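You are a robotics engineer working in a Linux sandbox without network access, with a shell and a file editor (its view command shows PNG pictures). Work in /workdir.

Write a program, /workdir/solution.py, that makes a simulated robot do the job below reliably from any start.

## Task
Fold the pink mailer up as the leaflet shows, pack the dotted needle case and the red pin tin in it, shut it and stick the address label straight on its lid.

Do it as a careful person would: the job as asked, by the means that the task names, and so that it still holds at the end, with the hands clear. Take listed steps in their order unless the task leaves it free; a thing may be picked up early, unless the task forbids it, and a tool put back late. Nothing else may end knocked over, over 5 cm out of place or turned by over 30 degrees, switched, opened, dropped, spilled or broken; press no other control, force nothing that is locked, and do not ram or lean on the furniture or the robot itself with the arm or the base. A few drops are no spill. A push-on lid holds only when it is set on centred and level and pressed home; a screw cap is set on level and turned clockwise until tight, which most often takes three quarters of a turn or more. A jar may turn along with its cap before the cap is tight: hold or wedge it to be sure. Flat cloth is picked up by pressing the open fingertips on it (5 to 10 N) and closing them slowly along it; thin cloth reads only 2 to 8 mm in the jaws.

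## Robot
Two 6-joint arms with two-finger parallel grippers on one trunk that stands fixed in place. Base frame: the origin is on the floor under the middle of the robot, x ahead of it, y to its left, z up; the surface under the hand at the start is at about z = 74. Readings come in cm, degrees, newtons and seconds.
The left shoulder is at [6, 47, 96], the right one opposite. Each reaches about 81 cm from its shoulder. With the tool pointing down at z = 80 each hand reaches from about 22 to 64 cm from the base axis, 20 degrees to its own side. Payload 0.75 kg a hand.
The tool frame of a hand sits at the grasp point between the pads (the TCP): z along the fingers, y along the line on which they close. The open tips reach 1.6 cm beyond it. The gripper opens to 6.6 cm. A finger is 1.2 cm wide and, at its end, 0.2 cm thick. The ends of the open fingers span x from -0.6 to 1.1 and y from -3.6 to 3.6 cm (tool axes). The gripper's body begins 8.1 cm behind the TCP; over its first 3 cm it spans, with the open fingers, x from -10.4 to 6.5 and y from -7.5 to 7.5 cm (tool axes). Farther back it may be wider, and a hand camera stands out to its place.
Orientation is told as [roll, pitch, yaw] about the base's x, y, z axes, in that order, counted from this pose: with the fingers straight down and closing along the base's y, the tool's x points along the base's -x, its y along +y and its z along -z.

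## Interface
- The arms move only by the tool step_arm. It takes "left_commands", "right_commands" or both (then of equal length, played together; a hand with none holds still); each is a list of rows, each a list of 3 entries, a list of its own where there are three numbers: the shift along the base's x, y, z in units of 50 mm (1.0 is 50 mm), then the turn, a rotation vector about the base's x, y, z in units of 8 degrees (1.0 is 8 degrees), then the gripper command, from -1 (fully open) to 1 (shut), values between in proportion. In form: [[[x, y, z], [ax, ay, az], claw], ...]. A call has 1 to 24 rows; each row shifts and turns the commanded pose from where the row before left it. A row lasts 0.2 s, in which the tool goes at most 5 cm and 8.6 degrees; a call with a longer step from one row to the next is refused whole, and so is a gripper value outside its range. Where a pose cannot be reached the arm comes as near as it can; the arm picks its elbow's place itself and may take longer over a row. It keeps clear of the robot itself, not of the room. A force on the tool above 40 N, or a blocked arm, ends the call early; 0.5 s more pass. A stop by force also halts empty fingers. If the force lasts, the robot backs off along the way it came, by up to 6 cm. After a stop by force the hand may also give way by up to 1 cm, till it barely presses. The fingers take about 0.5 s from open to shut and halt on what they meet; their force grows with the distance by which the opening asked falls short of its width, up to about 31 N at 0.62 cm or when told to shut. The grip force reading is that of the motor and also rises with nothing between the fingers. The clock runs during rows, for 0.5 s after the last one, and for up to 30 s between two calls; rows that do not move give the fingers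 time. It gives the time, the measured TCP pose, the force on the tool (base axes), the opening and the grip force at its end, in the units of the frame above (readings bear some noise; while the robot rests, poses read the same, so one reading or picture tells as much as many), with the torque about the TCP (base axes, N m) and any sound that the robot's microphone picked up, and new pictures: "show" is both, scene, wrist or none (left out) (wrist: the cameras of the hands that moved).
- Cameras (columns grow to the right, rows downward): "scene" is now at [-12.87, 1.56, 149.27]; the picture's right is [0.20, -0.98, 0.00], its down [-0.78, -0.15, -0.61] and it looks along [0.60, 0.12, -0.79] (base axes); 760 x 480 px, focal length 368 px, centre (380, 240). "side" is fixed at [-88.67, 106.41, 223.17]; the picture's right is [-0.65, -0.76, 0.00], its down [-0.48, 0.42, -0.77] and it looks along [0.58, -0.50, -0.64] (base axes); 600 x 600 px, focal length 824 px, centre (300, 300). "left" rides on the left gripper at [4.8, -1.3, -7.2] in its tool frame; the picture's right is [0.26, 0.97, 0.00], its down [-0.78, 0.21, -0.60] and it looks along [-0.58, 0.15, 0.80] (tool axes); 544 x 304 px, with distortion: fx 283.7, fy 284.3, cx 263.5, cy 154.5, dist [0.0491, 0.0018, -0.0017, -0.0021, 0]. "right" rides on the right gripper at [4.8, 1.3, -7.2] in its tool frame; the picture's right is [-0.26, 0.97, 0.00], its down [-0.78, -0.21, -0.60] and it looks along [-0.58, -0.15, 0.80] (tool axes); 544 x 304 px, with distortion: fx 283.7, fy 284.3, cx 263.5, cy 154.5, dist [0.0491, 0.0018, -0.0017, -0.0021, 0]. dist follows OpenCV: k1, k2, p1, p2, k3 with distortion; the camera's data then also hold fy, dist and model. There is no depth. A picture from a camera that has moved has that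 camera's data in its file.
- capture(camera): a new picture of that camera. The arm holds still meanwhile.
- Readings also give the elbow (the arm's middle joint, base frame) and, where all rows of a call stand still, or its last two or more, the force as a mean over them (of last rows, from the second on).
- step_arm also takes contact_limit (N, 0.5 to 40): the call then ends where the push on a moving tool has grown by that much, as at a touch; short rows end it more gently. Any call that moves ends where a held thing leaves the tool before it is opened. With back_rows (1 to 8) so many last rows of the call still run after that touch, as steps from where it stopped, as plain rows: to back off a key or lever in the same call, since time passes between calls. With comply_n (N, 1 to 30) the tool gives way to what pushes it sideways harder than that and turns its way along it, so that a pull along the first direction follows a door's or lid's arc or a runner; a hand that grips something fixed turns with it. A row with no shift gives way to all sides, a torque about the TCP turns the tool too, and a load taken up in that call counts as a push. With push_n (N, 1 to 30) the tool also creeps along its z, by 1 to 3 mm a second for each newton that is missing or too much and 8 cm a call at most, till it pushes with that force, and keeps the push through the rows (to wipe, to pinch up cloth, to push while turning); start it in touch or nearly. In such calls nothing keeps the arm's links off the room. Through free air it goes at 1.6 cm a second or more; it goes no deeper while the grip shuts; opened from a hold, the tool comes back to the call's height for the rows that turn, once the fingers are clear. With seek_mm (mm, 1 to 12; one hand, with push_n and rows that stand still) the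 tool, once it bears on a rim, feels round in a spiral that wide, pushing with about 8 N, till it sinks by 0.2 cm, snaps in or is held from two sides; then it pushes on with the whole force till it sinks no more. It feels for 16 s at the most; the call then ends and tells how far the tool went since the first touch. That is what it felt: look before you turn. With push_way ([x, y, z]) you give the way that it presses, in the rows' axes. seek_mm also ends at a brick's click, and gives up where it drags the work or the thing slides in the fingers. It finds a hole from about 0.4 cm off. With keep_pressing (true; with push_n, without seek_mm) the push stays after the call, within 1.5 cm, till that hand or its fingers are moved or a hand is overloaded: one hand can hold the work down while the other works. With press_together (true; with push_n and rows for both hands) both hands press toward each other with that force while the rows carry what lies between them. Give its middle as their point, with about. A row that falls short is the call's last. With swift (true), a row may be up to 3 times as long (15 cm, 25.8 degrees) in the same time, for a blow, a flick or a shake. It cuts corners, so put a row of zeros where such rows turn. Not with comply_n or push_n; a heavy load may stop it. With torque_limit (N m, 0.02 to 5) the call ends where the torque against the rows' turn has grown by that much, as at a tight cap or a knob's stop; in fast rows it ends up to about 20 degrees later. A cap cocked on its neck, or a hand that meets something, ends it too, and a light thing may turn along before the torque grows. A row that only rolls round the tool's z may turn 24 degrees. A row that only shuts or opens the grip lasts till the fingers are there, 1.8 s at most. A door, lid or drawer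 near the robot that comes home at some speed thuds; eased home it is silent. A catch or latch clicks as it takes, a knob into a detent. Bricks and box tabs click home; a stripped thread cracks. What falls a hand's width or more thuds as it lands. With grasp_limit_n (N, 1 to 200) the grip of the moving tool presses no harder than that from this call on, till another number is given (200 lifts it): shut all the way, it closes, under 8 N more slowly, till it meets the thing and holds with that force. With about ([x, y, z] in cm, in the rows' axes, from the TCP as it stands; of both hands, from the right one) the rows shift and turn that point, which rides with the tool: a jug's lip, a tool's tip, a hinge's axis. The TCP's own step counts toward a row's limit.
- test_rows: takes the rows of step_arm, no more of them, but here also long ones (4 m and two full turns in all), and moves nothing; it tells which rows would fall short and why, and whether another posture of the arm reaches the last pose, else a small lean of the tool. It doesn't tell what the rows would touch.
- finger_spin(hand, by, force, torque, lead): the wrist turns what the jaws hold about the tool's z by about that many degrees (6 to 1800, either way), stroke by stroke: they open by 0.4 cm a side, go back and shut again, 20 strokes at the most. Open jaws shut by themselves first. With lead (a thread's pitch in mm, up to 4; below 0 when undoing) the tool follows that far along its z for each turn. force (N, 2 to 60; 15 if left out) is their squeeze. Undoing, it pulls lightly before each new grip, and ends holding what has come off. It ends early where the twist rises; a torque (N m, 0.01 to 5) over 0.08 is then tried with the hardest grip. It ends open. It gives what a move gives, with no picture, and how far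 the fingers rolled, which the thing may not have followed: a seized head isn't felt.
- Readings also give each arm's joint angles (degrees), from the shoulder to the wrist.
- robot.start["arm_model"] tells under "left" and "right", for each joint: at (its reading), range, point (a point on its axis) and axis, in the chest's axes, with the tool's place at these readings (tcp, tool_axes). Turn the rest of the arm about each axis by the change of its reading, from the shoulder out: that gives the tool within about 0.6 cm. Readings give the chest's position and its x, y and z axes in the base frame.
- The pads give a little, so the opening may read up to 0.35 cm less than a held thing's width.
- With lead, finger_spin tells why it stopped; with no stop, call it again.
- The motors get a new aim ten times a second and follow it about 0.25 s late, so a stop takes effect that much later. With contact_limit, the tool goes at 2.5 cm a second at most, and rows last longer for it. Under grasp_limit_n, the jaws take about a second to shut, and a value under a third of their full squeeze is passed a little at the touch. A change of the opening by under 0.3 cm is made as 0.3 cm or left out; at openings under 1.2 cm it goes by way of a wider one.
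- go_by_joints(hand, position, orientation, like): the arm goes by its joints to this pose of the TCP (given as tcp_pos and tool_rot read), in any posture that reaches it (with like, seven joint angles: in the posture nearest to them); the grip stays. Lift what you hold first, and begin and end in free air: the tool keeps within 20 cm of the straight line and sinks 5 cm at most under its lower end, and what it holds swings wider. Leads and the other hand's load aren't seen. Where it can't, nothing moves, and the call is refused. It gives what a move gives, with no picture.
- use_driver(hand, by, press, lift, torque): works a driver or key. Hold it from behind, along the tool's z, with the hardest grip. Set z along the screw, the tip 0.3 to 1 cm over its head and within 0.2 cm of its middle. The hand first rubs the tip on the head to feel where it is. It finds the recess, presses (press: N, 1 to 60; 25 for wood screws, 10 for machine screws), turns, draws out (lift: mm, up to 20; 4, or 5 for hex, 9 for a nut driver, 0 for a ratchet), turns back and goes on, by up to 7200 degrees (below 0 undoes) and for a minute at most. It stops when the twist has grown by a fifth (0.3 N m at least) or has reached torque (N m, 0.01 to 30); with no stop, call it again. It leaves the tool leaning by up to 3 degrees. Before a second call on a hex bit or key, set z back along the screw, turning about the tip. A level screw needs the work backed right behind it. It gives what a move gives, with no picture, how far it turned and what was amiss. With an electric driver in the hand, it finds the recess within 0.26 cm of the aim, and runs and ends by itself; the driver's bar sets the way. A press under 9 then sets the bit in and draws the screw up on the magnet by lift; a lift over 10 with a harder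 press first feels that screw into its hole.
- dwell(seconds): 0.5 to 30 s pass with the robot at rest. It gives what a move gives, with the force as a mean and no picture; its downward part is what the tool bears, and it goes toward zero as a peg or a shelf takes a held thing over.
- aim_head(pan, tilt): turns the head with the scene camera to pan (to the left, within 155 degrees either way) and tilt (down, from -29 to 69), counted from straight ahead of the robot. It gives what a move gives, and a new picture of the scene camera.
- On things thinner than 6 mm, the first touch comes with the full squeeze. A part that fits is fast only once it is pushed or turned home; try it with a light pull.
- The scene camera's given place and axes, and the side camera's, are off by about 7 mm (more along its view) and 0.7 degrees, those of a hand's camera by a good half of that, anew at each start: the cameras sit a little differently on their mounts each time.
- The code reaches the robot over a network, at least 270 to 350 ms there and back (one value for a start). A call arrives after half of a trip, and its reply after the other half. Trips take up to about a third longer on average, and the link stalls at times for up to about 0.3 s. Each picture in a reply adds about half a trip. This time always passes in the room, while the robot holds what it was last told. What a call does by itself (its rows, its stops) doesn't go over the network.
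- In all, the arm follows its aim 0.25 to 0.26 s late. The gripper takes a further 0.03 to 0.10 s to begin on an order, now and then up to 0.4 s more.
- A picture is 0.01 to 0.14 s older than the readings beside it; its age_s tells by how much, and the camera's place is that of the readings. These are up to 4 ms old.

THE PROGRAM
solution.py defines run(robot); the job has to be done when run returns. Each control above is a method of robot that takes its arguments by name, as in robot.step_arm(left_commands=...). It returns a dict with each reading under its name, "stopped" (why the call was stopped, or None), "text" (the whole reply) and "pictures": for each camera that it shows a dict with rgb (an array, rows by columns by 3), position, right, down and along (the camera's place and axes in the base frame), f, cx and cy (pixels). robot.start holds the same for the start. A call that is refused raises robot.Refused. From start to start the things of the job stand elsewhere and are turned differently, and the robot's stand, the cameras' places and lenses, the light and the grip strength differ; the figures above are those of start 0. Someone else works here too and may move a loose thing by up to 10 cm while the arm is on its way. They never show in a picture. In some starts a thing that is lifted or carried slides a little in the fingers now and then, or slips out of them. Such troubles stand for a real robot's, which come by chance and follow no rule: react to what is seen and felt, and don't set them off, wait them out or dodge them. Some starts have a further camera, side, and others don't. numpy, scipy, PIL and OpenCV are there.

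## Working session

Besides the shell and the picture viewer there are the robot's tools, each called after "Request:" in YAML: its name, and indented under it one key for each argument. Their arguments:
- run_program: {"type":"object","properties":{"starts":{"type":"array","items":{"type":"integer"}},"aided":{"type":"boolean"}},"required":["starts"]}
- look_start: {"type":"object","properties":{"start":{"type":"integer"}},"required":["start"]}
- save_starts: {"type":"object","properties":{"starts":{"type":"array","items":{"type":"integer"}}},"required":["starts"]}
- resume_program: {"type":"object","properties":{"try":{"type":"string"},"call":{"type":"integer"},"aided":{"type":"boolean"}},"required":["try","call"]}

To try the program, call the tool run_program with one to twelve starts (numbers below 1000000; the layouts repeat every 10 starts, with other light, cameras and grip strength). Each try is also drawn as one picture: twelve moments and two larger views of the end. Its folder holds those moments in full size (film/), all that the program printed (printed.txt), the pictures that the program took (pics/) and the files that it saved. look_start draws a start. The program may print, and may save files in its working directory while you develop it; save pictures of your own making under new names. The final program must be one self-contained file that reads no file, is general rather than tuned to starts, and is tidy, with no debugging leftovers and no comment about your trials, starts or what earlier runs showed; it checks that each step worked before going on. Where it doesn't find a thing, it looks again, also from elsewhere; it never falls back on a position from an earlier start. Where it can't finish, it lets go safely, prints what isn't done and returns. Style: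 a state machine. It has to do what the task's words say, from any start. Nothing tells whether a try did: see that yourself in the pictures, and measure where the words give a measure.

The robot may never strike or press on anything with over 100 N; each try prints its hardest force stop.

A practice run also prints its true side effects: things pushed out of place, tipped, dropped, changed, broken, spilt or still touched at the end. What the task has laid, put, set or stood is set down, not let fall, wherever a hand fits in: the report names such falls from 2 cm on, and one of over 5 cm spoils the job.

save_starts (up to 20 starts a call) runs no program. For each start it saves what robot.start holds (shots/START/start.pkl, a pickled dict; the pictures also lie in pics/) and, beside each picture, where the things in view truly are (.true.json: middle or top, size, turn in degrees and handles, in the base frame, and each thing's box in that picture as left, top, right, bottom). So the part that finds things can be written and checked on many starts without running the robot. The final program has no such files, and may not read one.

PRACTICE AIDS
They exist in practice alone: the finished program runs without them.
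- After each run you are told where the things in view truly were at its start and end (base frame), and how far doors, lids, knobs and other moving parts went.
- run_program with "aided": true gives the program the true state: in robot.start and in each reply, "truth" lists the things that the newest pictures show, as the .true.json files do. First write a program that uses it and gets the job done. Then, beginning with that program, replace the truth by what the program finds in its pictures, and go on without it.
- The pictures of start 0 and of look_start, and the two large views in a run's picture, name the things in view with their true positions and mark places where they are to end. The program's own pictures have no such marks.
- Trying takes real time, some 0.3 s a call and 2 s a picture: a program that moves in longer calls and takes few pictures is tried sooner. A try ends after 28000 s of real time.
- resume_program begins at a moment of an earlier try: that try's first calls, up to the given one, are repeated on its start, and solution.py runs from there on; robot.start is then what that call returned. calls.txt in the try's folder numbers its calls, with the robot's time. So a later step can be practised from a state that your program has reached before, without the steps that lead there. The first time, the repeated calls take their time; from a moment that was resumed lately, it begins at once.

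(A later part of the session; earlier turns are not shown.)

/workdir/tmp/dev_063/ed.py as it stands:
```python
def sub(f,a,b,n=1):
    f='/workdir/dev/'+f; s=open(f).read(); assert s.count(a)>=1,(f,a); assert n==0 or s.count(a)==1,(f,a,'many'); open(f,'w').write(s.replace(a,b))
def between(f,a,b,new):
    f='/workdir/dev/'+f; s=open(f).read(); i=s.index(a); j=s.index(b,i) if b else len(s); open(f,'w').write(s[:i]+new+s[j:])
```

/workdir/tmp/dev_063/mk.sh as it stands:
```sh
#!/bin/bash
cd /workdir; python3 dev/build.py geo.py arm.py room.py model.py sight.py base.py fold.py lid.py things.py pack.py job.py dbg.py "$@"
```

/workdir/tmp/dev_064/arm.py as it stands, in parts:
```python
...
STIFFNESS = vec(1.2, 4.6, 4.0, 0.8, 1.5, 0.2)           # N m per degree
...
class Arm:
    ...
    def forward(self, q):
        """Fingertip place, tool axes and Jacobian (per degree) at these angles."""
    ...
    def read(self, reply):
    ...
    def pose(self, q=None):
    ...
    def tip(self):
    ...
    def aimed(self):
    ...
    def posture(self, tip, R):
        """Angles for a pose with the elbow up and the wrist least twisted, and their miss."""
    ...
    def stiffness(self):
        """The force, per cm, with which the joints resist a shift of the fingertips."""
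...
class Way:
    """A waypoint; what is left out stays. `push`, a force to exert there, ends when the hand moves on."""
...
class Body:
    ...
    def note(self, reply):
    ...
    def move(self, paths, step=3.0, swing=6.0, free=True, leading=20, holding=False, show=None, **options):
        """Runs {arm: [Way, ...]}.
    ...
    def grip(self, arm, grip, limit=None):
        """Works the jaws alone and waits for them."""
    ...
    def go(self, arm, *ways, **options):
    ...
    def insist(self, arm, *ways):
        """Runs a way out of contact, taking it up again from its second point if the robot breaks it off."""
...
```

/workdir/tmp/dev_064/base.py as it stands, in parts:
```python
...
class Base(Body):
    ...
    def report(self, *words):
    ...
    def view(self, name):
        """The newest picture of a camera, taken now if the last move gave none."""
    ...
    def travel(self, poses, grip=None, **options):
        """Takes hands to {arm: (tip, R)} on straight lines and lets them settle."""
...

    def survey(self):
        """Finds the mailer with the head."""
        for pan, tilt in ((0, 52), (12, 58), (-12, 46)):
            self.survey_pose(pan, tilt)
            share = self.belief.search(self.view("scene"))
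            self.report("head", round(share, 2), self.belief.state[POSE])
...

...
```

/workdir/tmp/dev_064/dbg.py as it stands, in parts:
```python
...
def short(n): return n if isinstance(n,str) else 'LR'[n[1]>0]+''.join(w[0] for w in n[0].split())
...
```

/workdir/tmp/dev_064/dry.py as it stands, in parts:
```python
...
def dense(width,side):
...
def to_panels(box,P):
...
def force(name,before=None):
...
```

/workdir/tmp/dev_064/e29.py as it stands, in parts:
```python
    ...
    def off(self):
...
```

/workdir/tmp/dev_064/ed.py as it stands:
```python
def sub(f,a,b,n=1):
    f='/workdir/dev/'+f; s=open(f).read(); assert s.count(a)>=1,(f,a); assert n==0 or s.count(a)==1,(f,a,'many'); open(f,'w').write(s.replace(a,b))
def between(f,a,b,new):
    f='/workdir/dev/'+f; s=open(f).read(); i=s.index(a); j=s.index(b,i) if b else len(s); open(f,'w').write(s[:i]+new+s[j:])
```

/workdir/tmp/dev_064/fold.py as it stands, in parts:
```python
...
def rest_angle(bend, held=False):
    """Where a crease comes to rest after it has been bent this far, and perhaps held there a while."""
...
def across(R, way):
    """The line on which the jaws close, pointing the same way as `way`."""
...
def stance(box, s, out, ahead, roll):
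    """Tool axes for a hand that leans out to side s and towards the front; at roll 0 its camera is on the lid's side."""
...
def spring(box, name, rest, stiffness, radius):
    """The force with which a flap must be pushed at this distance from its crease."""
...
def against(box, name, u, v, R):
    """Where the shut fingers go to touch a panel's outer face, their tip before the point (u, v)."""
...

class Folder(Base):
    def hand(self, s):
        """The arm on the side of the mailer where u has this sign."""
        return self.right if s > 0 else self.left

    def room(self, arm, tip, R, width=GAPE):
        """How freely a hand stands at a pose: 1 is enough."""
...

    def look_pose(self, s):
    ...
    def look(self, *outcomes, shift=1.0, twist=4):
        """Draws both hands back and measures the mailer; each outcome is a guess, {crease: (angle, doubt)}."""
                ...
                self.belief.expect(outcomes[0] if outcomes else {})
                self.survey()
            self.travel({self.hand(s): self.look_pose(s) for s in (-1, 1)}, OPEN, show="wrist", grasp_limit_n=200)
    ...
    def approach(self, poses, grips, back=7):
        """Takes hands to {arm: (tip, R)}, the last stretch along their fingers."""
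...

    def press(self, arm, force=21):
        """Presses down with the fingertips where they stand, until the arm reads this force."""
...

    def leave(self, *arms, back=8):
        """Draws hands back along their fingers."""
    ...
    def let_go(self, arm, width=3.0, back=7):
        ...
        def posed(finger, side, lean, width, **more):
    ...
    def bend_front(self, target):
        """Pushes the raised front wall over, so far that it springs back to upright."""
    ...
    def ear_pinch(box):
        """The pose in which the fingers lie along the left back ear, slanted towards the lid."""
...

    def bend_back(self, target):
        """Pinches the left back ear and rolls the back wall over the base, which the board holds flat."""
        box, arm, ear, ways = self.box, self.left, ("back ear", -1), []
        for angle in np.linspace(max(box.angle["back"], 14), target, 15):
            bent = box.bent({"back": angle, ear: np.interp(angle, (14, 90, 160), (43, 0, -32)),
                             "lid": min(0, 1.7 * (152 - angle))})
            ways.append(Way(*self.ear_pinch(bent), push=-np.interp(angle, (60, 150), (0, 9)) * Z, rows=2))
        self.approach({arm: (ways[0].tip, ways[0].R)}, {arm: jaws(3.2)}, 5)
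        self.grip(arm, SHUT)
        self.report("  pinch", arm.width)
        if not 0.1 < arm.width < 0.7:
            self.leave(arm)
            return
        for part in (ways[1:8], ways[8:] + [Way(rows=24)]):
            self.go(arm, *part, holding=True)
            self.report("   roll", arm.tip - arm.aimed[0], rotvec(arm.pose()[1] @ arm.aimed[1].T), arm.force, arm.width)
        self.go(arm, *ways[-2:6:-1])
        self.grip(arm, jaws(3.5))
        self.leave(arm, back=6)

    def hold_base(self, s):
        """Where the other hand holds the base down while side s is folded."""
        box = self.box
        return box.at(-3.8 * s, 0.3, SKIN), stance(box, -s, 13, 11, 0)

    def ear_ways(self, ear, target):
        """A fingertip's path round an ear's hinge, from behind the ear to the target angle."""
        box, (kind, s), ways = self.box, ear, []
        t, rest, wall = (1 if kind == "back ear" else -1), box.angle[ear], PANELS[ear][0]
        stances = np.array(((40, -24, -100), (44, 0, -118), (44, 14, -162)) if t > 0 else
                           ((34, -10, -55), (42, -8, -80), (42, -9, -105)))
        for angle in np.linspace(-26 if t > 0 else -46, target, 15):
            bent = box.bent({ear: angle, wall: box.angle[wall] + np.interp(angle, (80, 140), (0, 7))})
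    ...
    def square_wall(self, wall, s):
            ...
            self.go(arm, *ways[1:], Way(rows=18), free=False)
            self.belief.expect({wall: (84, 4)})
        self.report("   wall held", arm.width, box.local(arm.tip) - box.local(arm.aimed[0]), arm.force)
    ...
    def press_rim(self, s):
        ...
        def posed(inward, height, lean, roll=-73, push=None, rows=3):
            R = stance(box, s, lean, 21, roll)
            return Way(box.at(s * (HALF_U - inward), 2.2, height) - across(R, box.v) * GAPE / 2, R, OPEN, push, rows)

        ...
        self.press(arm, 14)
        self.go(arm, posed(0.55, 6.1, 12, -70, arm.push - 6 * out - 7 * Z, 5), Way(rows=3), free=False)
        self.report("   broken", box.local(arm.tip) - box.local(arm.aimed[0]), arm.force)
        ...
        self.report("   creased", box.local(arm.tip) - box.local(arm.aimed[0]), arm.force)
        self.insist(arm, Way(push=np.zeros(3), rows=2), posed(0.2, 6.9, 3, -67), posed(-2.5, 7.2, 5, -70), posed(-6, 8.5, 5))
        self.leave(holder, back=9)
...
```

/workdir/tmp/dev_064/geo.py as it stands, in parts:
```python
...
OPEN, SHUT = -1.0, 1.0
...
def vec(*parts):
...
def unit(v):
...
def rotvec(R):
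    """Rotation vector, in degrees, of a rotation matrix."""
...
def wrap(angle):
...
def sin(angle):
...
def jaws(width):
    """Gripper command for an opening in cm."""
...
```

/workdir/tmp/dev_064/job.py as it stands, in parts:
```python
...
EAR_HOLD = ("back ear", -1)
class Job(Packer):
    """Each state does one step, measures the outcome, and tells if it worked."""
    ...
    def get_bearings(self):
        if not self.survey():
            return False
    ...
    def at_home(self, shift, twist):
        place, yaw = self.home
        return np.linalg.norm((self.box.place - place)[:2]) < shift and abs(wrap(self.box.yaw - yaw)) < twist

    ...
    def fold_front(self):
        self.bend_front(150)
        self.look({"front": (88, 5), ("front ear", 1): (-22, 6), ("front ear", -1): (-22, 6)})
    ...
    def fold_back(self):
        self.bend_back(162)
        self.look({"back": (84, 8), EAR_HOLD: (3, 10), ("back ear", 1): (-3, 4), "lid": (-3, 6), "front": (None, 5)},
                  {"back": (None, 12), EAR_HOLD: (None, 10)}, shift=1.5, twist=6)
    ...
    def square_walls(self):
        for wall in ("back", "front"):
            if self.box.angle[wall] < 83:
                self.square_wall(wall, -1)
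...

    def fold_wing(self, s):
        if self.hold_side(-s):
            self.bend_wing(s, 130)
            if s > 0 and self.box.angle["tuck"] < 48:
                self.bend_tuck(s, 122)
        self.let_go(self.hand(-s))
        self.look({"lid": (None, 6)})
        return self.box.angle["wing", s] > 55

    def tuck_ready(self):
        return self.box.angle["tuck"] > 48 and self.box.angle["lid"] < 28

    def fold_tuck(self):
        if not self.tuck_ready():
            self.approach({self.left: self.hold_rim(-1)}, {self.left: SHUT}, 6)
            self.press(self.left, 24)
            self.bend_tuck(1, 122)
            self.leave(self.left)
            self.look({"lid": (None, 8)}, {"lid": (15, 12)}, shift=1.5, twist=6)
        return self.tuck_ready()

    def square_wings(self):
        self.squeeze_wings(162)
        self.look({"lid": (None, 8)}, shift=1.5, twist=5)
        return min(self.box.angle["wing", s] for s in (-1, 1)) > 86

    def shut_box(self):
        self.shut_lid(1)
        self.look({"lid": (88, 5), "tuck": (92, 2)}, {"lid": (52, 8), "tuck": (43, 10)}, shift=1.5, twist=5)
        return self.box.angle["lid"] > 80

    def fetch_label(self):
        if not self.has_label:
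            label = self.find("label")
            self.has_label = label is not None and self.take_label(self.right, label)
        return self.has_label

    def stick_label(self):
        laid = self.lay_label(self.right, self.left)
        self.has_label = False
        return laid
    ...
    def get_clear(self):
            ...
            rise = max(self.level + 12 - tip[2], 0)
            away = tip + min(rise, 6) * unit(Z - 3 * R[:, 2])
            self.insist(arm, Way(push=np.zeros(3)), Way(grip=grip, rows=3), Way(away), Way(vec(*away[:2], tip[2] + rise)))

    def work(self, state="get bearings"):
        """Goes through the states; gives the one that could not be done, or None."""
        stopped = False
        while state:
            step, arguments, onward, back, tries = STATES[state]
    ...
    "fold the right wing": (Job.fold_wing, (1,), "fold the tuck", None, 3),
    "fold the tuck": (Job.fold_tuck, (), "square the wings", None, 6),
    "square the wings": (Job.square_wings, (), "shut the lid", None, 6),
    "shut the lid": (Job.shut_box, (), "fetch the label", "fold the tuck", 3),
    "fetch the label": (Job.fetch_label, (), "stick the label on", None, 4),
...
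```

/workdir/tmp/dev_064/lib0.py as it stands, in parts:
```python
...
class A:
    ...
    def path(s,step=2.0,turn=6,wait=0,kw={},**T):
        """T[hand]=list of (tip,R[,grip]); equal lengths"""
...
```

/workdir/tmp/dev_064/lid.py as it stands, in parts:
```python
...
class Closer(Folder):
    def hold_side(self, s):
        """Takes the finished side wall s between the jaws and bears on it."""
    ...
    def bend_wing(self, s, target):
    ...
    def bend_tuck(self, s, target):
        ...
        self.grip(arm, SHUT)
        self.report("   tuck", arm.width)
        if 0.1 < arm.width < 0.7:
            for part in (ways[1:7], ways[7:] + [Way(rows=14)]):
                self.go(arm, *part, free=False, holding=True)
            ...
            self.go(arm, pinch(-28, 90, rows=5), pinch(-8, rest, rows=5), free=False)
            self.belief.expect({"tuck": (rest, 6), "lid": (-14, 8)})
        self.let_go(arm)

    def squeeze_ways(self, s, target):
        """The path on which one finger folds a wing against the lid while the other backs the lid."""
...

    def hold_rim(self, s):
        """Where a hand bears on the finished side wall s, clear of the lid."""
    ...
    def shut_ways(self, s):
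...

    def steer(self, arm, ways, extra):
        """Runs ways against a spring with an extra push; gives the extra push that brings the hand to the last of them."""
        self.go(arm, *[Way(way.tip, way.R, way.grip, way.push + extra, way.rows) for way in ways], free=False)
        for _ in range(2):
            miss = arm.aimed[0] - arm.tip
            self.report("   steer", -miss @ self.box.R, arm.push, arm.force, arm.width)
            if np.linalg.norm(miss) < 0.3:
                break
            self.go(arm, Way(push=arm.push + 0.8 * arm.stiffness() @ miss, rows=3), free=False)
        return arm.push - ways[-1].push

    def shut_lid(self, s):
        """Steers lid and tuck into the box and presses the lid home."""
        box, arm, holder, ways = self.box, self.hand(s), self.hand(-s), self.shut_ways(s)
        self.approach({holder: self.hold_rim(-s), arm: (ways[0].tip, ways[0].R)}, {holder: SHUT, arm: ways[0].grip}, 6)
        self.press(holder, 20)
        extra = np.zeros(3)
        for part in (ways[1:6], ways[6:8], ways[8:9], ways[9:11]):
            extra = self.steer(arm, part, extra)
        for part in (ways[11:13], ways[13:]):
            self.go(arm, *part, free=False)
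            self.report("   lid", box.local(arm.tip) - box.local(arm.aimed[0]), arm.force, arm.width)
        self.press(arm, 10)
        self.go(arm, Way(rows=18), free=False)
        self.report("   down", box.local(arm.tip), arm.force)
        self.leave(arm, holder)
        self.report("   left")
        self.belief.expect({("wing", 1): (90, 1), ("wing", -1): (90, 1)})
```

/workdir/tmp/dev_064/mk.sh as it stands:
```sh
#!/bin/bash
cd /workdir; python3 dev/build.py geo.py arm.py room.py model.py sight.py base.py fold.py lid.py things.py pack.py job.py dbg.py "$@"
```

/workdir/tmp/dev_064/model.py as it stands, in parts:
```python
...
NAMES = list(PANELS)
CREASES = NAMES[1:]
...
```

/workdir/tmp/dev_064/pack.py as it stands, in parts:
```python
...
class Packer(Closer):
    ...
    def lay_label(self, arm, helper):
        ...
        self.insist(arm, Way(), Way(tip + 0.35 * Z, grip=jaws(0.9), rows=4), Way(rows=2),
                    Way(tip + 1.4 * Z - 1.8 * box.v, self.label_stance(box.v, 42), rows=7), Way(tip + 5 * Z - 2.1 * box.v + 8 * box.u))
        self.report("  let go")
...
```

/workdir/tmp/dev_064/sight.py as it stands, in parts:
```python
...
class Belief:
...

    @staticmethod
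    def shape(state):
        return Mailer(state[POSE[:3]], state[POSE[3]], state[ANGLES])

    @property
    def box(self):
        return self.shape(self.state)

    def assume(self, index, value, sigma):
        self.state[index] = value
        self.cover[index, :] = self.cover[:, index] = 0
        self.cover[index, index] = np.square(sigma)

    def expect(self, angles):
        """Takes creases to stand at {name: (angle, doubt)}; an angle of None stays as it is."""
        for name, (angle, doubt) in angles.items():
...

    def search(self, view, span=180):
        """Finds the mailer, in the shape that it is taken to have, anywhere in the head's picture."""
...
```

```bash
cd /workdir; cat > tmp/p1.py <<'P'
import sys; sys.path.insert(0,'dev')
from ed import *
# 1 back wall
between('fold.py','    def bend_back(self, target):','    def hold_base(','''    def bend_back(self, target):
        """Pinches the left back ear and rolls the back wall over the base, where the other hand presses it down."""
        box, arm, helper, ear, ways = self.box, self.left, self.right, ("back ear", -1), []
        for angle in np.linspace(max(box.angle["back"], 14), target, 15):
            bent = box.bent({"back": angle, ear: np.interp(angle, (14, 90, 143, 153), (43, 0, -28, -46))})
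            ways.append(Way(*self.ear_pinch(bent), push=-np.interp(angle, (60, 143, 153), (0, 8, 1)) * Z, rows=2))
        self.approach({arm: (ways[0].tip, ways[0].R)}, {arm: jaws(3.2)}, 5)
        self.grip(arm, SHUT)
        self.report("  pinch", arm.width)
        if not 0.1 < arm.width < 0.7:
            self.leave(arm)
            return
        for part in (ways[1:8], ways[8:-1]):
            self.go(arm, *part, holding=True)
            self.report("   roll", arm.tip - arm.aimed[0], rotvec(arm.pose()[1] @ arm.aimed[1].T), arm.force, arm.width)
        R = stance(box, 1, 22, 5, 0)
        above, down = (against(box.bent({"back": angle}), "back", 1.5, 10, R) for angle in (128, target))
        self.travel({helper: (above + vec(1, -9, 6), R)}, SHUT)
        self.approach({helper: (above, R)}, {helper: SHUT}, 4)
        self.move({arm: [Way(rows=6), ways[-1]], helper: [Way(down, push=-5 * Z - 1.5 * box.v), Way(push=-11 * Z - 3 * box.v, rows=6)]}, free=False)
        self.report("   borne", box.local(helper.tip) - box.local(helper.aimed[0]), helper.force, arm.tip - arm.aimed[0], arm.force, arm.width)
        self.press(helper, 16)
        self.go(helper, Way(rows=22), free=False)
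        self.report("   borne", box.local(helper.tip) - box.local(helper.aimed[0]), helper.force, arm.tip - arm.aimed[0], arm.force, arm.width)
        self.move({arm: [Way(rows=1), ways[-2]], helper: [Way(push=np.zeros(3), rows=2), Way(above + Z, rows=4), Way(above + vec(1, -9, 6))]})
        self.travel({helper: self.look_pose(1)})
        self.go(arm, *ways[-3:7:-1])
        self.grip(arm, jaws(3.5))
        self.leave(arm, back=6)

''')
sub('fold.py','np.linspace(-26 if t > 0 else -46, target, 15)','np.linspace(-44 if t > 0 else -46, target, 15)')
sub('job.py','self.bend_front(150)','self.bend_front(153)')
sub('job.py','''self.bend_back(162)
        self.look({"back": (84, 8), EAR_HOLD: (3, 10), ("back ear", 1): (-3, 4), "lid": (-3, 6), "front": (None, 5)},''','''self.bend_back(153)
        self.look({"back": (88, 8), EAR_HOLD: (-10, 10), ("back ear", 1): (-20, 8), "lid": (-3, 6), "front": (None, 5)},''')
sub('job.py','if self.box.angle[wall] < 83:','if self.box.angle[wall] < 85:')
sub('fold.py','self.belief.expect({wall: (84, 4)})','self.belief.expect({wall: (86, 4)})')
# 2 press
between('fold.py','    def press(self, arm, force=21):','    def leave(','''    @staticmethod
    def sunk(arm):
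        """Whether the fingertips have slid off what they were to bear on."""
        return arm.tip[2] < arm.aimed[0][2] - 1.2

    def press(self, arm, force=21):
        """Presses down with the fingertips where they stand, until the arm reads this force."""
        for _ in range(5):
            missing = force - arm.force[2]
            if self.sunk(arm) or missing < 3 and arm.push[2]:
                break
            self.go(arm, Way(push=arm.push - np.clip(0.75 * missing, 2, 13) * Z, rows=2), free=False, leading=0)
        self.report("   press", arm.push, arm.force)

''')
sub('fold.py','''class Folder(Base):
''','''class Folder(Base):
    def __init__(self, robot):
        super().__init__(robot)
        self.nudge = {-1: 0.06, 1: 0.06}    # side: how much further in a fingertip is set on its rim

''')
sub('fold.py','box.at(s * (HALF_U - inward), 2.2, height) - across','box.at(s * (HALF_U - inward - self.nudge[s]), 2.2, height) - across')
between('fold.py','        self.go(arm, posed(0.55, 6.1, 12, -70','        self.insist(arm, Way(push=np.zeros(3), rows=2), posed(0.2','''        if not self.sunk(arm):
            self.go(arm, posed(0.55, 6.1, 12, -70, arm.push - 6 * out - 7 * Z, 5), Way(rows=3), free=False)
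            self.report("   broken", box.local(arm.tip) - box.local(arm.aimed[0]), arm.force)
        if self.sunk(arm):
            self.nudge[s] += 0.2 * np.sign((arm.tip - arm.aimed[0]) @ out)
        else:
            self.go(arm, posed(0.65, 5.75, -2, -65, arm.push + 6 * out, 8), free=False)
            self.press(arm, 28)
            self.go(arm, Way(rows=14), free=False)
        self.report("   creased", box.local(arm.tip) - box.local(arm.aimed[0]), arm.force)
''')
# 3 wings
between('lid.py','    def squeeze_ways(','    def hold_rim(','''    def squeeze_wing(self, s, target):
        """Folds a wing against the lid with one finger while the other backs the lid."""
        box, arm, wing, ways = self.box, self.hand(s), ("wing", s), []
        rest, R, back = box.angle[wing], stance(box, s, 50, box.angle["lid"], 90), -box.frames["lid"][0][:, 2]
        for angle in np.linspace(rest - 20, target, 12):
            bent = box.bent({wing: angle})
            finger = bent.at(s * (WING_U + 3.1), 16.4, -SKIN - 0.45 * max(sin(angle), 0) ** 2, wing)
            width = (box.at(0, 16.4, -SKIN - np.interp(angle, (90, 115), (0.7, 0)), "lid") - finger) @ back
            push = 0.6 * spring(bent, wing, rest, 0.27, 3.1)
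            ways.append(Way(finger + across(R, back) * width / 2, R, jaws(width), push - back * (push @ back), rows=2))
        self.approach({arm: (ways[0].tip, R)}, {arm: ways[0].grip}, 4)
        for part in (ways[1:7], ways[7:] + [Way(rows=12)]):
            self.go(arm, *part, free=False)
            self.report("   wing", box.local(arm.tip) - box.local(arm.aimed[0]), arm.force, arm.width)
        self.go(arm, Way(rows=5), *[Way(way.tip, R, way.grip, rows=2) for way in ways[-2:0:-1]])
        self.leave(arm, back=5)
        self.belief.expect({wing: (rest_angle(target, True), 10)})

''')
# 4 steer
between('lid.py','    def steer(','        self.press(arm, 10)','''    def steer(self, arm, ways, extra):
        """Runs ways against a spring with an extra push.

        Gives the extra push that brings the hand to the last of them, or None if the card has jammed under it.
        """
        self.go(arm, *[Way(way.tip, way.R, way.grip, way.push + extra, way.rows) for way in ways], free=False)
        for _ in range(2):
            miss = arm.aimed[0] - arm.tip
            self.report("   steer", -miss @ self.box.R, arm.push, arm.force, arm.width)
            if miss[2] < -0.8:
                return None
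            if np.linalg.norm(miss) < 0.3:
                break
            extra = extra + 0.8 * arm.stiffness() @ miss
            extra *= min(1, 10 / np.linalg.norm(extra))
            self.go(arm, Way(push=ways[-1].push + extra, rows=3), free=False)
        return extra

    def shut_lid(self, s):
        """Steers lid and tuck into the box and presses the lid home; backs out if they jam."""
        box, arm, holder, ways = self.box, self.hand(s), self.hand(-s), self.shut_ways(s)
        self.approach({holder: self.hold_rim(-s), arm: (ways[0].tip, ways[0].R)}, {holder: SHUT, arm: ways[0].grip}, 6)
        self.press(holder, 20)
        extra = np.zeros(3)
        for first, last in ((1, 6), (6, 8), (8, 9), (9, 11)):
            extra = self.steer(arm, ways[first:last], extra)
            if extra is None:
                self.go(arm, *[Way(way.tip, way.R, way.grip, rows=2) for way in ways[last - 2::-1]])
                self.leave(arm, holder)
                return False
        for part in (ways[11:13], ways[13:]):
            self.go(arm, *part, free=False)
            self.report("   lid", box.local(arm.tip) - box.local(arm.aimed[0]), arm.force, arm.width)
''')
sub('lid.py','''        self.belief.expect({("wing", 1): (90, 1), ("wing", -1): (90, 1)})''','''        self.belief.expect({("wing", 1): (90, 1), ("wing", -1): (90, 1)})
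        return True''')
# 5 tuck
sub('lid.py','''        self.report("   tuck", arm.width)
        if 0.1 < arm.width < 0.7:''','''        self.report("   tuck", arm.width)
        held = 0.1 < arm.width < 0.7
        if held:''')
sub('lid.py','''"lid": (-14, 8)})
        self.let_go(arm)''','''"lid": (-14, 8)})
        self.let_go(arm)
        return held''')
between('job.py','    def fold_wing(self, s):','    def fetch_label(','''    def fold_wing(self, s):
        if self.box.angle["wing", s] < 55:
            if self.hold_side(-s):
                self.bend_wing(s, 130)
            self.let_go(self.hand(-s))
            self.look({"lid": (None, 6)})
        return self.box.angle["wing", s] > 55

    def tuck_ready(self):
        return self.box.angle["tuck"] > 48 and self.box.angle["lid"] < 28

    def fold_tuck(self):
        if not self.tuck_ready():
            self.approach({self.left: self.hold_rim(-1)}, {self.left: SHUT}, 6)
            self.press(self.left, 24)
            held = self.bend_tuck(1, 122)
            self.leave(self.left)
            self.look({"lid": (None, 8)}, {"lid": (15, 12)}, shift=1.5, twist=6)
            if not held:
                # The tuck stands above the hands' view, so the head has to tell its angle.
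                self.note(self.robot.aim_head(pan=0, tilt=52))
                self.belief.expect({"tuck": (None, 30)})
                self.belief.observe([self.view("scene")], reach=12)
        return self.tuck_ready()

    def square_wing(self, s):
        held = self.hold_side(-s)
        if held:
            self.squeeze_wing(s, 162)
        self.let_go(self.hand(-s))
        self.look({"lid": (None, 8)}, shift=1.5, twist=5)
        return held and self.box.angle["wing", s] > 86

    def shut_box(self):
        pressed = self.shut_lid(1)
        shut, ajar = {"lid": (88, 5), "tuck": (92, 2)}, {"lid": (52, 8), "tuck": (43, 10)}
        self.look(*((shut, ajar) if pressed else ({"lid": (20, 12)}, ajar)), shift=1.5, twist=5)
        return self.box.angle["lid"] > 80

''')
sub('job.py','''    "fold the tuck": (Job.fold_tuck, (), "square the wings", None, 6),
    "square the wings": (Job.square_wings, (), "shut the lid", None, 6),
    "shut the lid": (Job.shut_box, (), "fetch the label", "fold the tuck", 3),''','''    "fold the tuck": (Job.fold_tuck, (), "square the right wing", None, 7),
    "square the right wing": (Job.square_wing, (1,), "square the left wing", None, 7),
    "square the left wing": (Job.square_wing, (-1,), "shut the lid", None, 7),
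    "shut the lid": (Job.shut_box, (), "fetch the label", "fold the tuck", 4),''')
# 6 label exit
sub('pack.py','''                    Way(tip + 1.4 * Z - 1.8 * box.v, self.label_stance(box.v, 42), rows=7), Way(tip + 5 * Z - 2.1 * box.v + 8 * box.u))''','''                    Way(tip + 0.8 * Z - 0.6 * box.v, self.label_stance(box.v, 41), rows=3),
                    Way(tip + 1.6 * Z - 1.8 * box.v, self.label_stance(box.v, 48), rows=5), Way(tip + 5 * Z - 2.1 * box.v + 8 * box.u))''')
sub('job.py','''        return np.linalg.norm((self.box.place - place)[:2]) < shift and abs(wrap(self.box.yaw - yaw)) < twist''','''        off = (self.box.place - place)[:2]
        return np.linalg.norm(off) < shift and off[0] > -0.6 * shift and abs(wrap(self.box.yaw - yaw)) < twist''')
# 7 recovery
between('job.py','            away = tip + min(rise, 6)','    def work(','''            away = tip + min(rise, 6) * unit(Z - 3 * R[:, 2])
            if clearance(hull(away, R), self.blocks) < 2:
                away = tip + min(rise, 6) * Z
            self.insist(arm, Way(push=np.zeros(3)), Way(grip=grip, rows=3), Way(away), Way(vec(*away[:2], tip[2] + rise)),
                        Way(vec(away[0], away[1] + 5 * arm.side, tip[2] + rise)))

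''')
sub('base.py','''    def survey(self):
        """Finds the mailer with the head."""''','''    def survey(self, span):
        """Finds the mailer with the head, turned by up to `span` from how it was taken to lie."""''')
sub('base.py','self.belief.search(self.view("scene"))','self.belief.search(self.view("scene"), span)')
sub('sight.py','def search(self, view, span=180):','def search(self, view, span):')
sub('job.py','if not self.survey():','if not self.survey(180):')
sub('fold.py','                self.survey()','                self.survey(70 if self.box.angle["front"] > 60 else 180)')
P
python3 tmp/p1.py && dev/mk.sh && dev/da.sh 5 9
```

```text
== 5
   place (array([36.8,  1.6, 75. ]), -90) right right ('inner', 1)
   place (array([36.8,  1.6, 75. ]), -90) left left ('back ear', -1)
   END shut the lid {'place the mailer': 2, 'fold the tuck': 5, 'square the right wing': 5, 'square the left wing': 5, 'shut the lid': 5} 1327
     back wall bend_back l tin -0.1 1265 d405@6
== 9
   place (array([37.5,  4. , 75. ]), -90) left left ('back ear', -1)
   END shut the lid {'fold the tuck': 5, 'square the right wing': 5, 'square the left wing': 5, 'shut the lid': 5} 1287
```

```bash
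cd /workdir; awk '/^##/{on=($0~/back wall|shut the lid n|tuck|square the (right|left)/)&&c[$2$3$4$5]++<1} on' tmp/dry_9.txt | grep -v "guess\|look\| n [0-9]* t [0-9]* \[" | cut -c1-260
```

```text
## fold the back wall n -1 t 196
  pinch 0.2
   roll [0.1 0.  0.3] [-0.  -0.5  0. ] [0. 0. 0.] 0.2
   roll [-0.4  0.5 -0.5] [ 1.2  0.5 -0.5] [0. 0. 0.] 0.2
   borne [ 1.  -2.4 -3.1] [0. 0. 0.] [ 0.6 -0.3  0.9] [0. 0. 0.] 0.2
   press [ -3.  -0. -11.] [0. 0. 0.]
   borne [ 1.  -2.4 -3.1] [0. 0. 0.] [ 0.6 -0.3  0.9] [0. 0. 0.] 0.2
     n -1 t 247 [38.4  4.  75. ] -90.0 {'front': 88, 'back': 88, 'lid': -3, 'Ri': 17, 'Rfe': -22, 'Rbe': -20, 'Li': 17, 'Lfe': -22, 'Lbe': -10}
## fold the tuck n -1 t 698
   press [  0.   0. -13.] [0. 0. 0.]
   tuck 0.2
    [bend_tuck:1487] r finger-tuck -0.1 @1
   tuck [-0.  -0.   0.7] [0. 0. 0.] 0.2
    [bend_tuck:1487] r finger-tuck -0.1 @1
   tuck [ 0.2 -0.1 -0.8] [0. 0. 0.] 0.2
    [bend_tuck:1489] r finger-tuck -0.1 @1
    [insist:325] r finger-tuck 0.6 @0
     n -1 t 731 [35.5 -1.5 75. ] -90.0 {'front': 88, 'back': 88, 'lid': -14, 'tuck': 64, 'Ro': 90, 'Rr': 79, 'Ri': 101, 'Rfe': 90, 'Rbe': 90, 'Rw': 76, 'Lo': 90, 'Lr': 79, 'Li': 101, 'Lfe': 90, 'Lbe': 90, 'Lw': 76}
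## square the right wing n -1 t 731
    [hold_side:1442] l finger-front 0.4 @3
    [hold_side:1444] l finger-('rim', -1) -0.1 @0
   side held 0.2 [0. 0. 0.]
    [squeeze_wing:1506] l finger-('rim', -1) -0.1 @0
   wing [-0.6 -0.1 -0. ] [0. 0. 0.] 3.2126939527055014
    [squeeze_wing:1506] l finger-('rim', -1) -0.1 @0; r finger-('wing', 1) -0.1 @1; r finger-lid -0.1 @3
   wing [-0.3 -0.  -0.1] [0. 0. 0.] 1.271968612043962
    [squeeze_wing:1508] r finger-lid -0.1 @0; r finger-('wing', 1) -0.1 @1
    [insist:325] l finger-('rim', -1) -0.1 @0; l finger-front 0.4 @1
    [let_go:1048] l finger-front 0.4 @0
     n -1 t 774 [35.5 -1.5 75. ] -90.0 {'front': 88, 'back': 88, 'lid': -14, 'tuck': 64, 'Ro': 90, 'Rr': 79, 'Ri': 101, 'Rfe': 90, 'Rbe': 90, 'Rw': 96, 'Lo': 90, 'Lr': 79, 'Li': 101, 'Lfe': 90, 'Lbe': 90, 'Lw': 76}
## square the left wing n -1 t 774
    [hold_side:1442] r finger-front 0.4 @3
    [hold_side:1444] r finger-('rim', 1) -0.1 @0
   side held 0.2 [0. 0. 0.]
    [squeeze_wing:1506] r finger-('rim', 1) -0.1 @0
   wing [ 0.5 -0.3 -0.4] [0. 0. 0.] 3.2126939527055005
    [squeeze_wing:1506] l finger-('wing', -1) -0.1 @1; r finger-('rim', 1) -0.1 @0; l finger-lid -0.1 @3
   wing [ 0.2 -0.2 -0.5] [0. 0. 0.] 1.2719686120439613
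    [squeeze_wing:1508] l finger-lid -0.1 @0; l finger-('wing', -1) -0.1 @1
    [insist:325] r finger-('rim', 1) -0.1 @0; r finger-front 0.4 @1
    [let_go:1048] r finger-front 0.4 @0
     n -1 t 818 [35.5 -1.5 75. ] -90.0 {'front': 88, 'back': 88, 'lid': -14, 'tuck': 64, 'Ro': 90, 'Rr': 79, 'Ri': 101, 'Rfe': 90, 'Rbe': 90, 'Rw': 96, 'Lo': 90, 'Lr': 79, 'Li': 101, 'Lfe': 90, 'Lbe': 90, 'Lw': 96}
## shut the lid n -1 t 818
   press [  0.   0. -13.] [0. 0. 0.]
    [steer:1540] r finger-tuck -0.1 @2
   steer [0.2 0.3 0.5] [ 1.   0.  -1.5] [0. 0. 0.] 5.653510950257781
   steer [ 0.3 -0.2 -1.3] [ 2.7  3.9 -6.6] [0. 0. 0.] 5.653510950257781
   steer [0.2 0.7 0.7] [ 1.8 -0.6  2.7] [0. 0. 0.] 4.365452375742808
   steer [ 0.2 -0.  -0.8] [ 2.1  2.2 -2.4] [0. 0. 0.] 4.365452375742808
   steer [-0.1  0.4  1.2] [ 0.2 -1.   4. ] [0. 0. 0.] 3.767626658438537
    [shut_lid:1562] r finger-tuck -0.1 @4
     n -1 t 848 [35.5 -1.5 75. ] -90.0 {'front': 88, 'back': 88, 'lid': 20, 'tuck': 64, 'Ro': 90, 'Rr': 79, 'Ri': 101, 'Rfe': 90, 'Rbe': 90, 'Rw': 96, 'Lo': 90, 'Lr': 79, 'Li': 101, 'Lfe': 90, 'Lbe': 90, 'Lw': 96}
```

```bash
cd /workdir; python3 - <<'P'
import sys; sys.path.insert(0,'dev')
from ed import *
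sub('lid.py','if miss[2] < -0.8:','if miss[2] < -0.8 and arm.push[2] < 0:')
P
dev/mk.sh; cat > tmp/t3.py <<'P'
exec(open('/workdir/tmp/t1.py').read().split("ang=dict")[0])
ang=dict.fromkeys(CREASES,0.); ang.update({'front':88,('inner',1):17,('inner',-1):17,('front ear',1):-22,('front ear',-1):-22})
def body(arm,tip,R,w):
    p,K=dense(w,arm.side); return tip+p@R.T,K
for place in ((35.5,2),(37.5,5),(36,-1)):
  box=Mailer(vec(*place,75.04),-90,[ang[c] for c in CREASES])
  for out,ah,roll in ((22,5,0),(12,-8,0),(15,-12,-90),(12,-10,180),(15,-12,90)):
    R=stance(box,1,out,ah,roll); res=[]
    above,down=(against(box.bent({'back':a}),'back',1.5,10,R) for a in (128,153))
    for wall,tip in ((138,above+vec(1,-9,6)),(138,above+vec(.5,-4.5,3)-2*R[:,2]),(138,above),(138,against(box.bent({'back':138}),'back',1.5,10,R)),(153,down)):
        b=box.bent({'back':wall,('back ear',-1):-30,('back ear',1):-20}); p,K=body(Rt,tip,R,0); m=K!='tip'
        hl,_=body(L,*Folder.ear_pinch(b),.2); d=to_panels(b,p[m]); k0,k1=np.unravel_index(d.argmin(),d.shape)
        res.append(f'{d.min():.1f}{K[m][k1][:2]}-{short(NAMES[k0])} h{cKDTree(hl).query(p)[0].min():.0f}')
    q,miss=Rt.posture(down,R); Rt.q=q; J=Rt.forward(q)[2][:3]; C=np.degrees(J/STIFFNESS)@J.T/100
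    print(place,(out,ah,roll),' | '.join(res),'ease',round(ease(Rt,down,R)),np.round(C@vec(-3,0,-13),1))
P
python3 tmp/t3.py
```

```text
(35.5, 2) (22, 5, 0) 7.0fi-Rw h20 | 5.6fi-Rw h16 | 1.4d4-tuck h10 | 0.8d4-tuck h10 | 1.7fi-lid h10 ease 27 [-2.  -0.7 -2.4]
(35.5, 2) (12, -8, 0) 7.9fi-Rw h18 | 7.0fi-Rw h13 | 2.8fi-lid h8 | 1.9fi-lid h8 | 2.6fi-lid h8 ease 17 [-1.8 -0.5 -2.2]
(35.5, 2) (15, -12, -90) 8.4fi-Rw h18 | 7.5fi-Rw h14 | 3.2fi-lid h7 | 2.4fi-lid h6 | 2.9fi-lid h7 ease 16 [-1.7 -0.5 -2.2]
(35.5, 2) (12, -10, 180) 8.5fi-Rw h18 | 7.6fi-Rw h13 | 3.4fi-lid h8 | 2.5fi-lid h8 | 3.0fi-lid h8 ease 15 [-1.7 -0.4 -2.2]
(35.5, 2) (15, -12, 90) 8.3fi-Rw h19 | 7.3fi-Rw h14 | 3.0fi-lid h9 | 2.2fi-lid h9 | 2.7fi-lid h10 ease 16 [-1.7 -0.5 -2.2]
(37.5, 5) (22, 5, 0) 7.0fi-Rw h20 | 5.6fi-Rw h16 | 1.4d4-tuck h10 | 0.8d4-tuck h10 | 1.7fi-lid h10 ease 20 [-2.1 -0.6 -2.7]
(37.5, 5) (12, -8, 0) 7.9fi-Rw h18 | 7.0fi-Rw h13 | 2.8fi-lid h8 | 1.9fi-lid h8 | 2.6fi-lid h8 ease 8 [-1.9 -0.3 -2.5]
(37.5, 5) (15, -12, -90) 8.4fi-Rw h18 | 7.5fi-Rw h14 | 3.2fi-lid h7 | 2.4fi-lid h6 | 2.9fi-lid h7 ease 6 [-1.8 -0.4 -2.5]
(37.5, 5) (12, -10, 180) 8.5fi-Rw h18 | 7.6fi-Rw h13 | 3.4fi-lid h8 | 2.5fi-lid h8 | 3.0fi-lid h8 ease 5 [-1.8 -0.3 -2.5]
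(37.5, 5) (15, -12, 90) 8.3fi-Rw h19 | 7.3fi-Rw h14 | 3.0fi-lid h9 | 2.2fi-lid h9 | 2.7fi-lid h10 ease 7 [-1.8 -0.4 -2.5]
(36, -1) (22, 5, 0) 7.0fi-Rw h20 | 5.6fi-Rw h16 | 1.4d4-tuck h10 | 0.8d4-tuck h10 | 1.7fi-lid h10 ease 30 [-1.9 -0.6 -2.3]
(36, -1) (12, -8, 0) 7.9fi-Rw h18 | 7.0fi-Rw h13 | 2.8fi-lid h8 | 1.9fi-lid h8 | 2.6fi-lid h8 ease 21 [-1.7 -0.5 -2.1]
(36, -1) (15, -12, -90) 8.4fi-Rw h18 | 7.5fi-Rw h14 | 3.2fi-lid h7 | 2.4fi-lid h6 | 2.9fi-lid h7 ease 20 [-1.6 -0.5 -2.1]
(36, -1) (12, -10, 180) 8.5fi-Rw h18 | 7.6fi-Rw h13 | 3.4fi-lid h8 | 2.5fi-lid h8 | 3.0fi-lid h8 ease 19 [-1.6 -0.4 -2.1]
(36, -1) (15, -12, 90) 8.3fi-Rw h19 | 7.3fi-Rw h14 | 3.0fi-lid h9 | 2.2fi-lid h9 | 2.7fi-lid h10 ease 20 [-1.6 -0.5 -2.1]
```

```bash
cd /workdir; python3 - <<'P'
import sys; sys.path.insert(0,'dev')
from ed import *
sub('fold.py','R = stance(box, 1, 22, 5, 0)','R = stance(box, 1, 20, 2, 180)')
import re,glob
for f in sorted(glob.glob('runs/06[24]_start*/out.txt')):
    st='';out=[];hx=None
    for l in open(f):
        if l.startswith('##'): st=' '.join(l.split()[1:-4])
        m=re.match(r'place \(array\(\[\s*([\d.]+)',l)
        if m: hx=float(m[1])
        m=re.match(r'\s+n \d+ t \d+ \[\s*([-\d.]+)\s+([-\d.]+)\s+[-\d.]+\s*\] ([-\d.]+)',l)
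        if 'centre' in st: break
        if m and hx and float(m[1])-hx<-1.2: out.append(f"{st.replace('the ','')}:{float(m[1])-hx:.1f}")
    if out: print(f[5:16],' '.join(out))
P
sed -i 's/for out,ah,roll in .*/for out,ah,roll in ((20,2,180),):/' tmp/t3.py; dev/mk.sh; python3 tmp/t3.py
```

```text
064_start40 fold left side:-1.6 fold left side:-2.2 crease left rim:-2.0 fold left side:-2.8 fold left side:-3.5 crease left rim:-3.4 fold left side:-4.1 fold left side:-4.5 fold left side:-1.6 crease left rim:-1.6
064_start45 fold left side:-2.6 fold left side:-2.9 crease left rim:-2.9 fold left side:-3.1 fold left side:-3.4
064_start47 fold left side:-1.9 fold left side:-2.2
(35.5, 2) (20, 2, 180) 7.9fi-Rw h19 | 6.6fi-Rw h15 | 2.7fi-lid h9 | 1.8fi-lid h9 | 2.4fi-lid h9 ease 24 [-1.9 -0.6 -2.4]
(37.5, 5) (20, 2, 180) 7.9fi-Rw h19 | 6.6fi-Rw h15 | 2.7fi-lid h9 | 1.8fi-lid h9 | 2.4fi-lid h9 ease 18 [-2.  -0.5 -2.6]
(36, -1) (20, 2, 180) 7.9fi-Rw h19 | 6.6fi-Rw h15 | 2.7fi-lid h9 | 1.8fi-lid h9 | 2.4fi-lid h9 ease 28 [-1.9 -0.6 -2.2]
```

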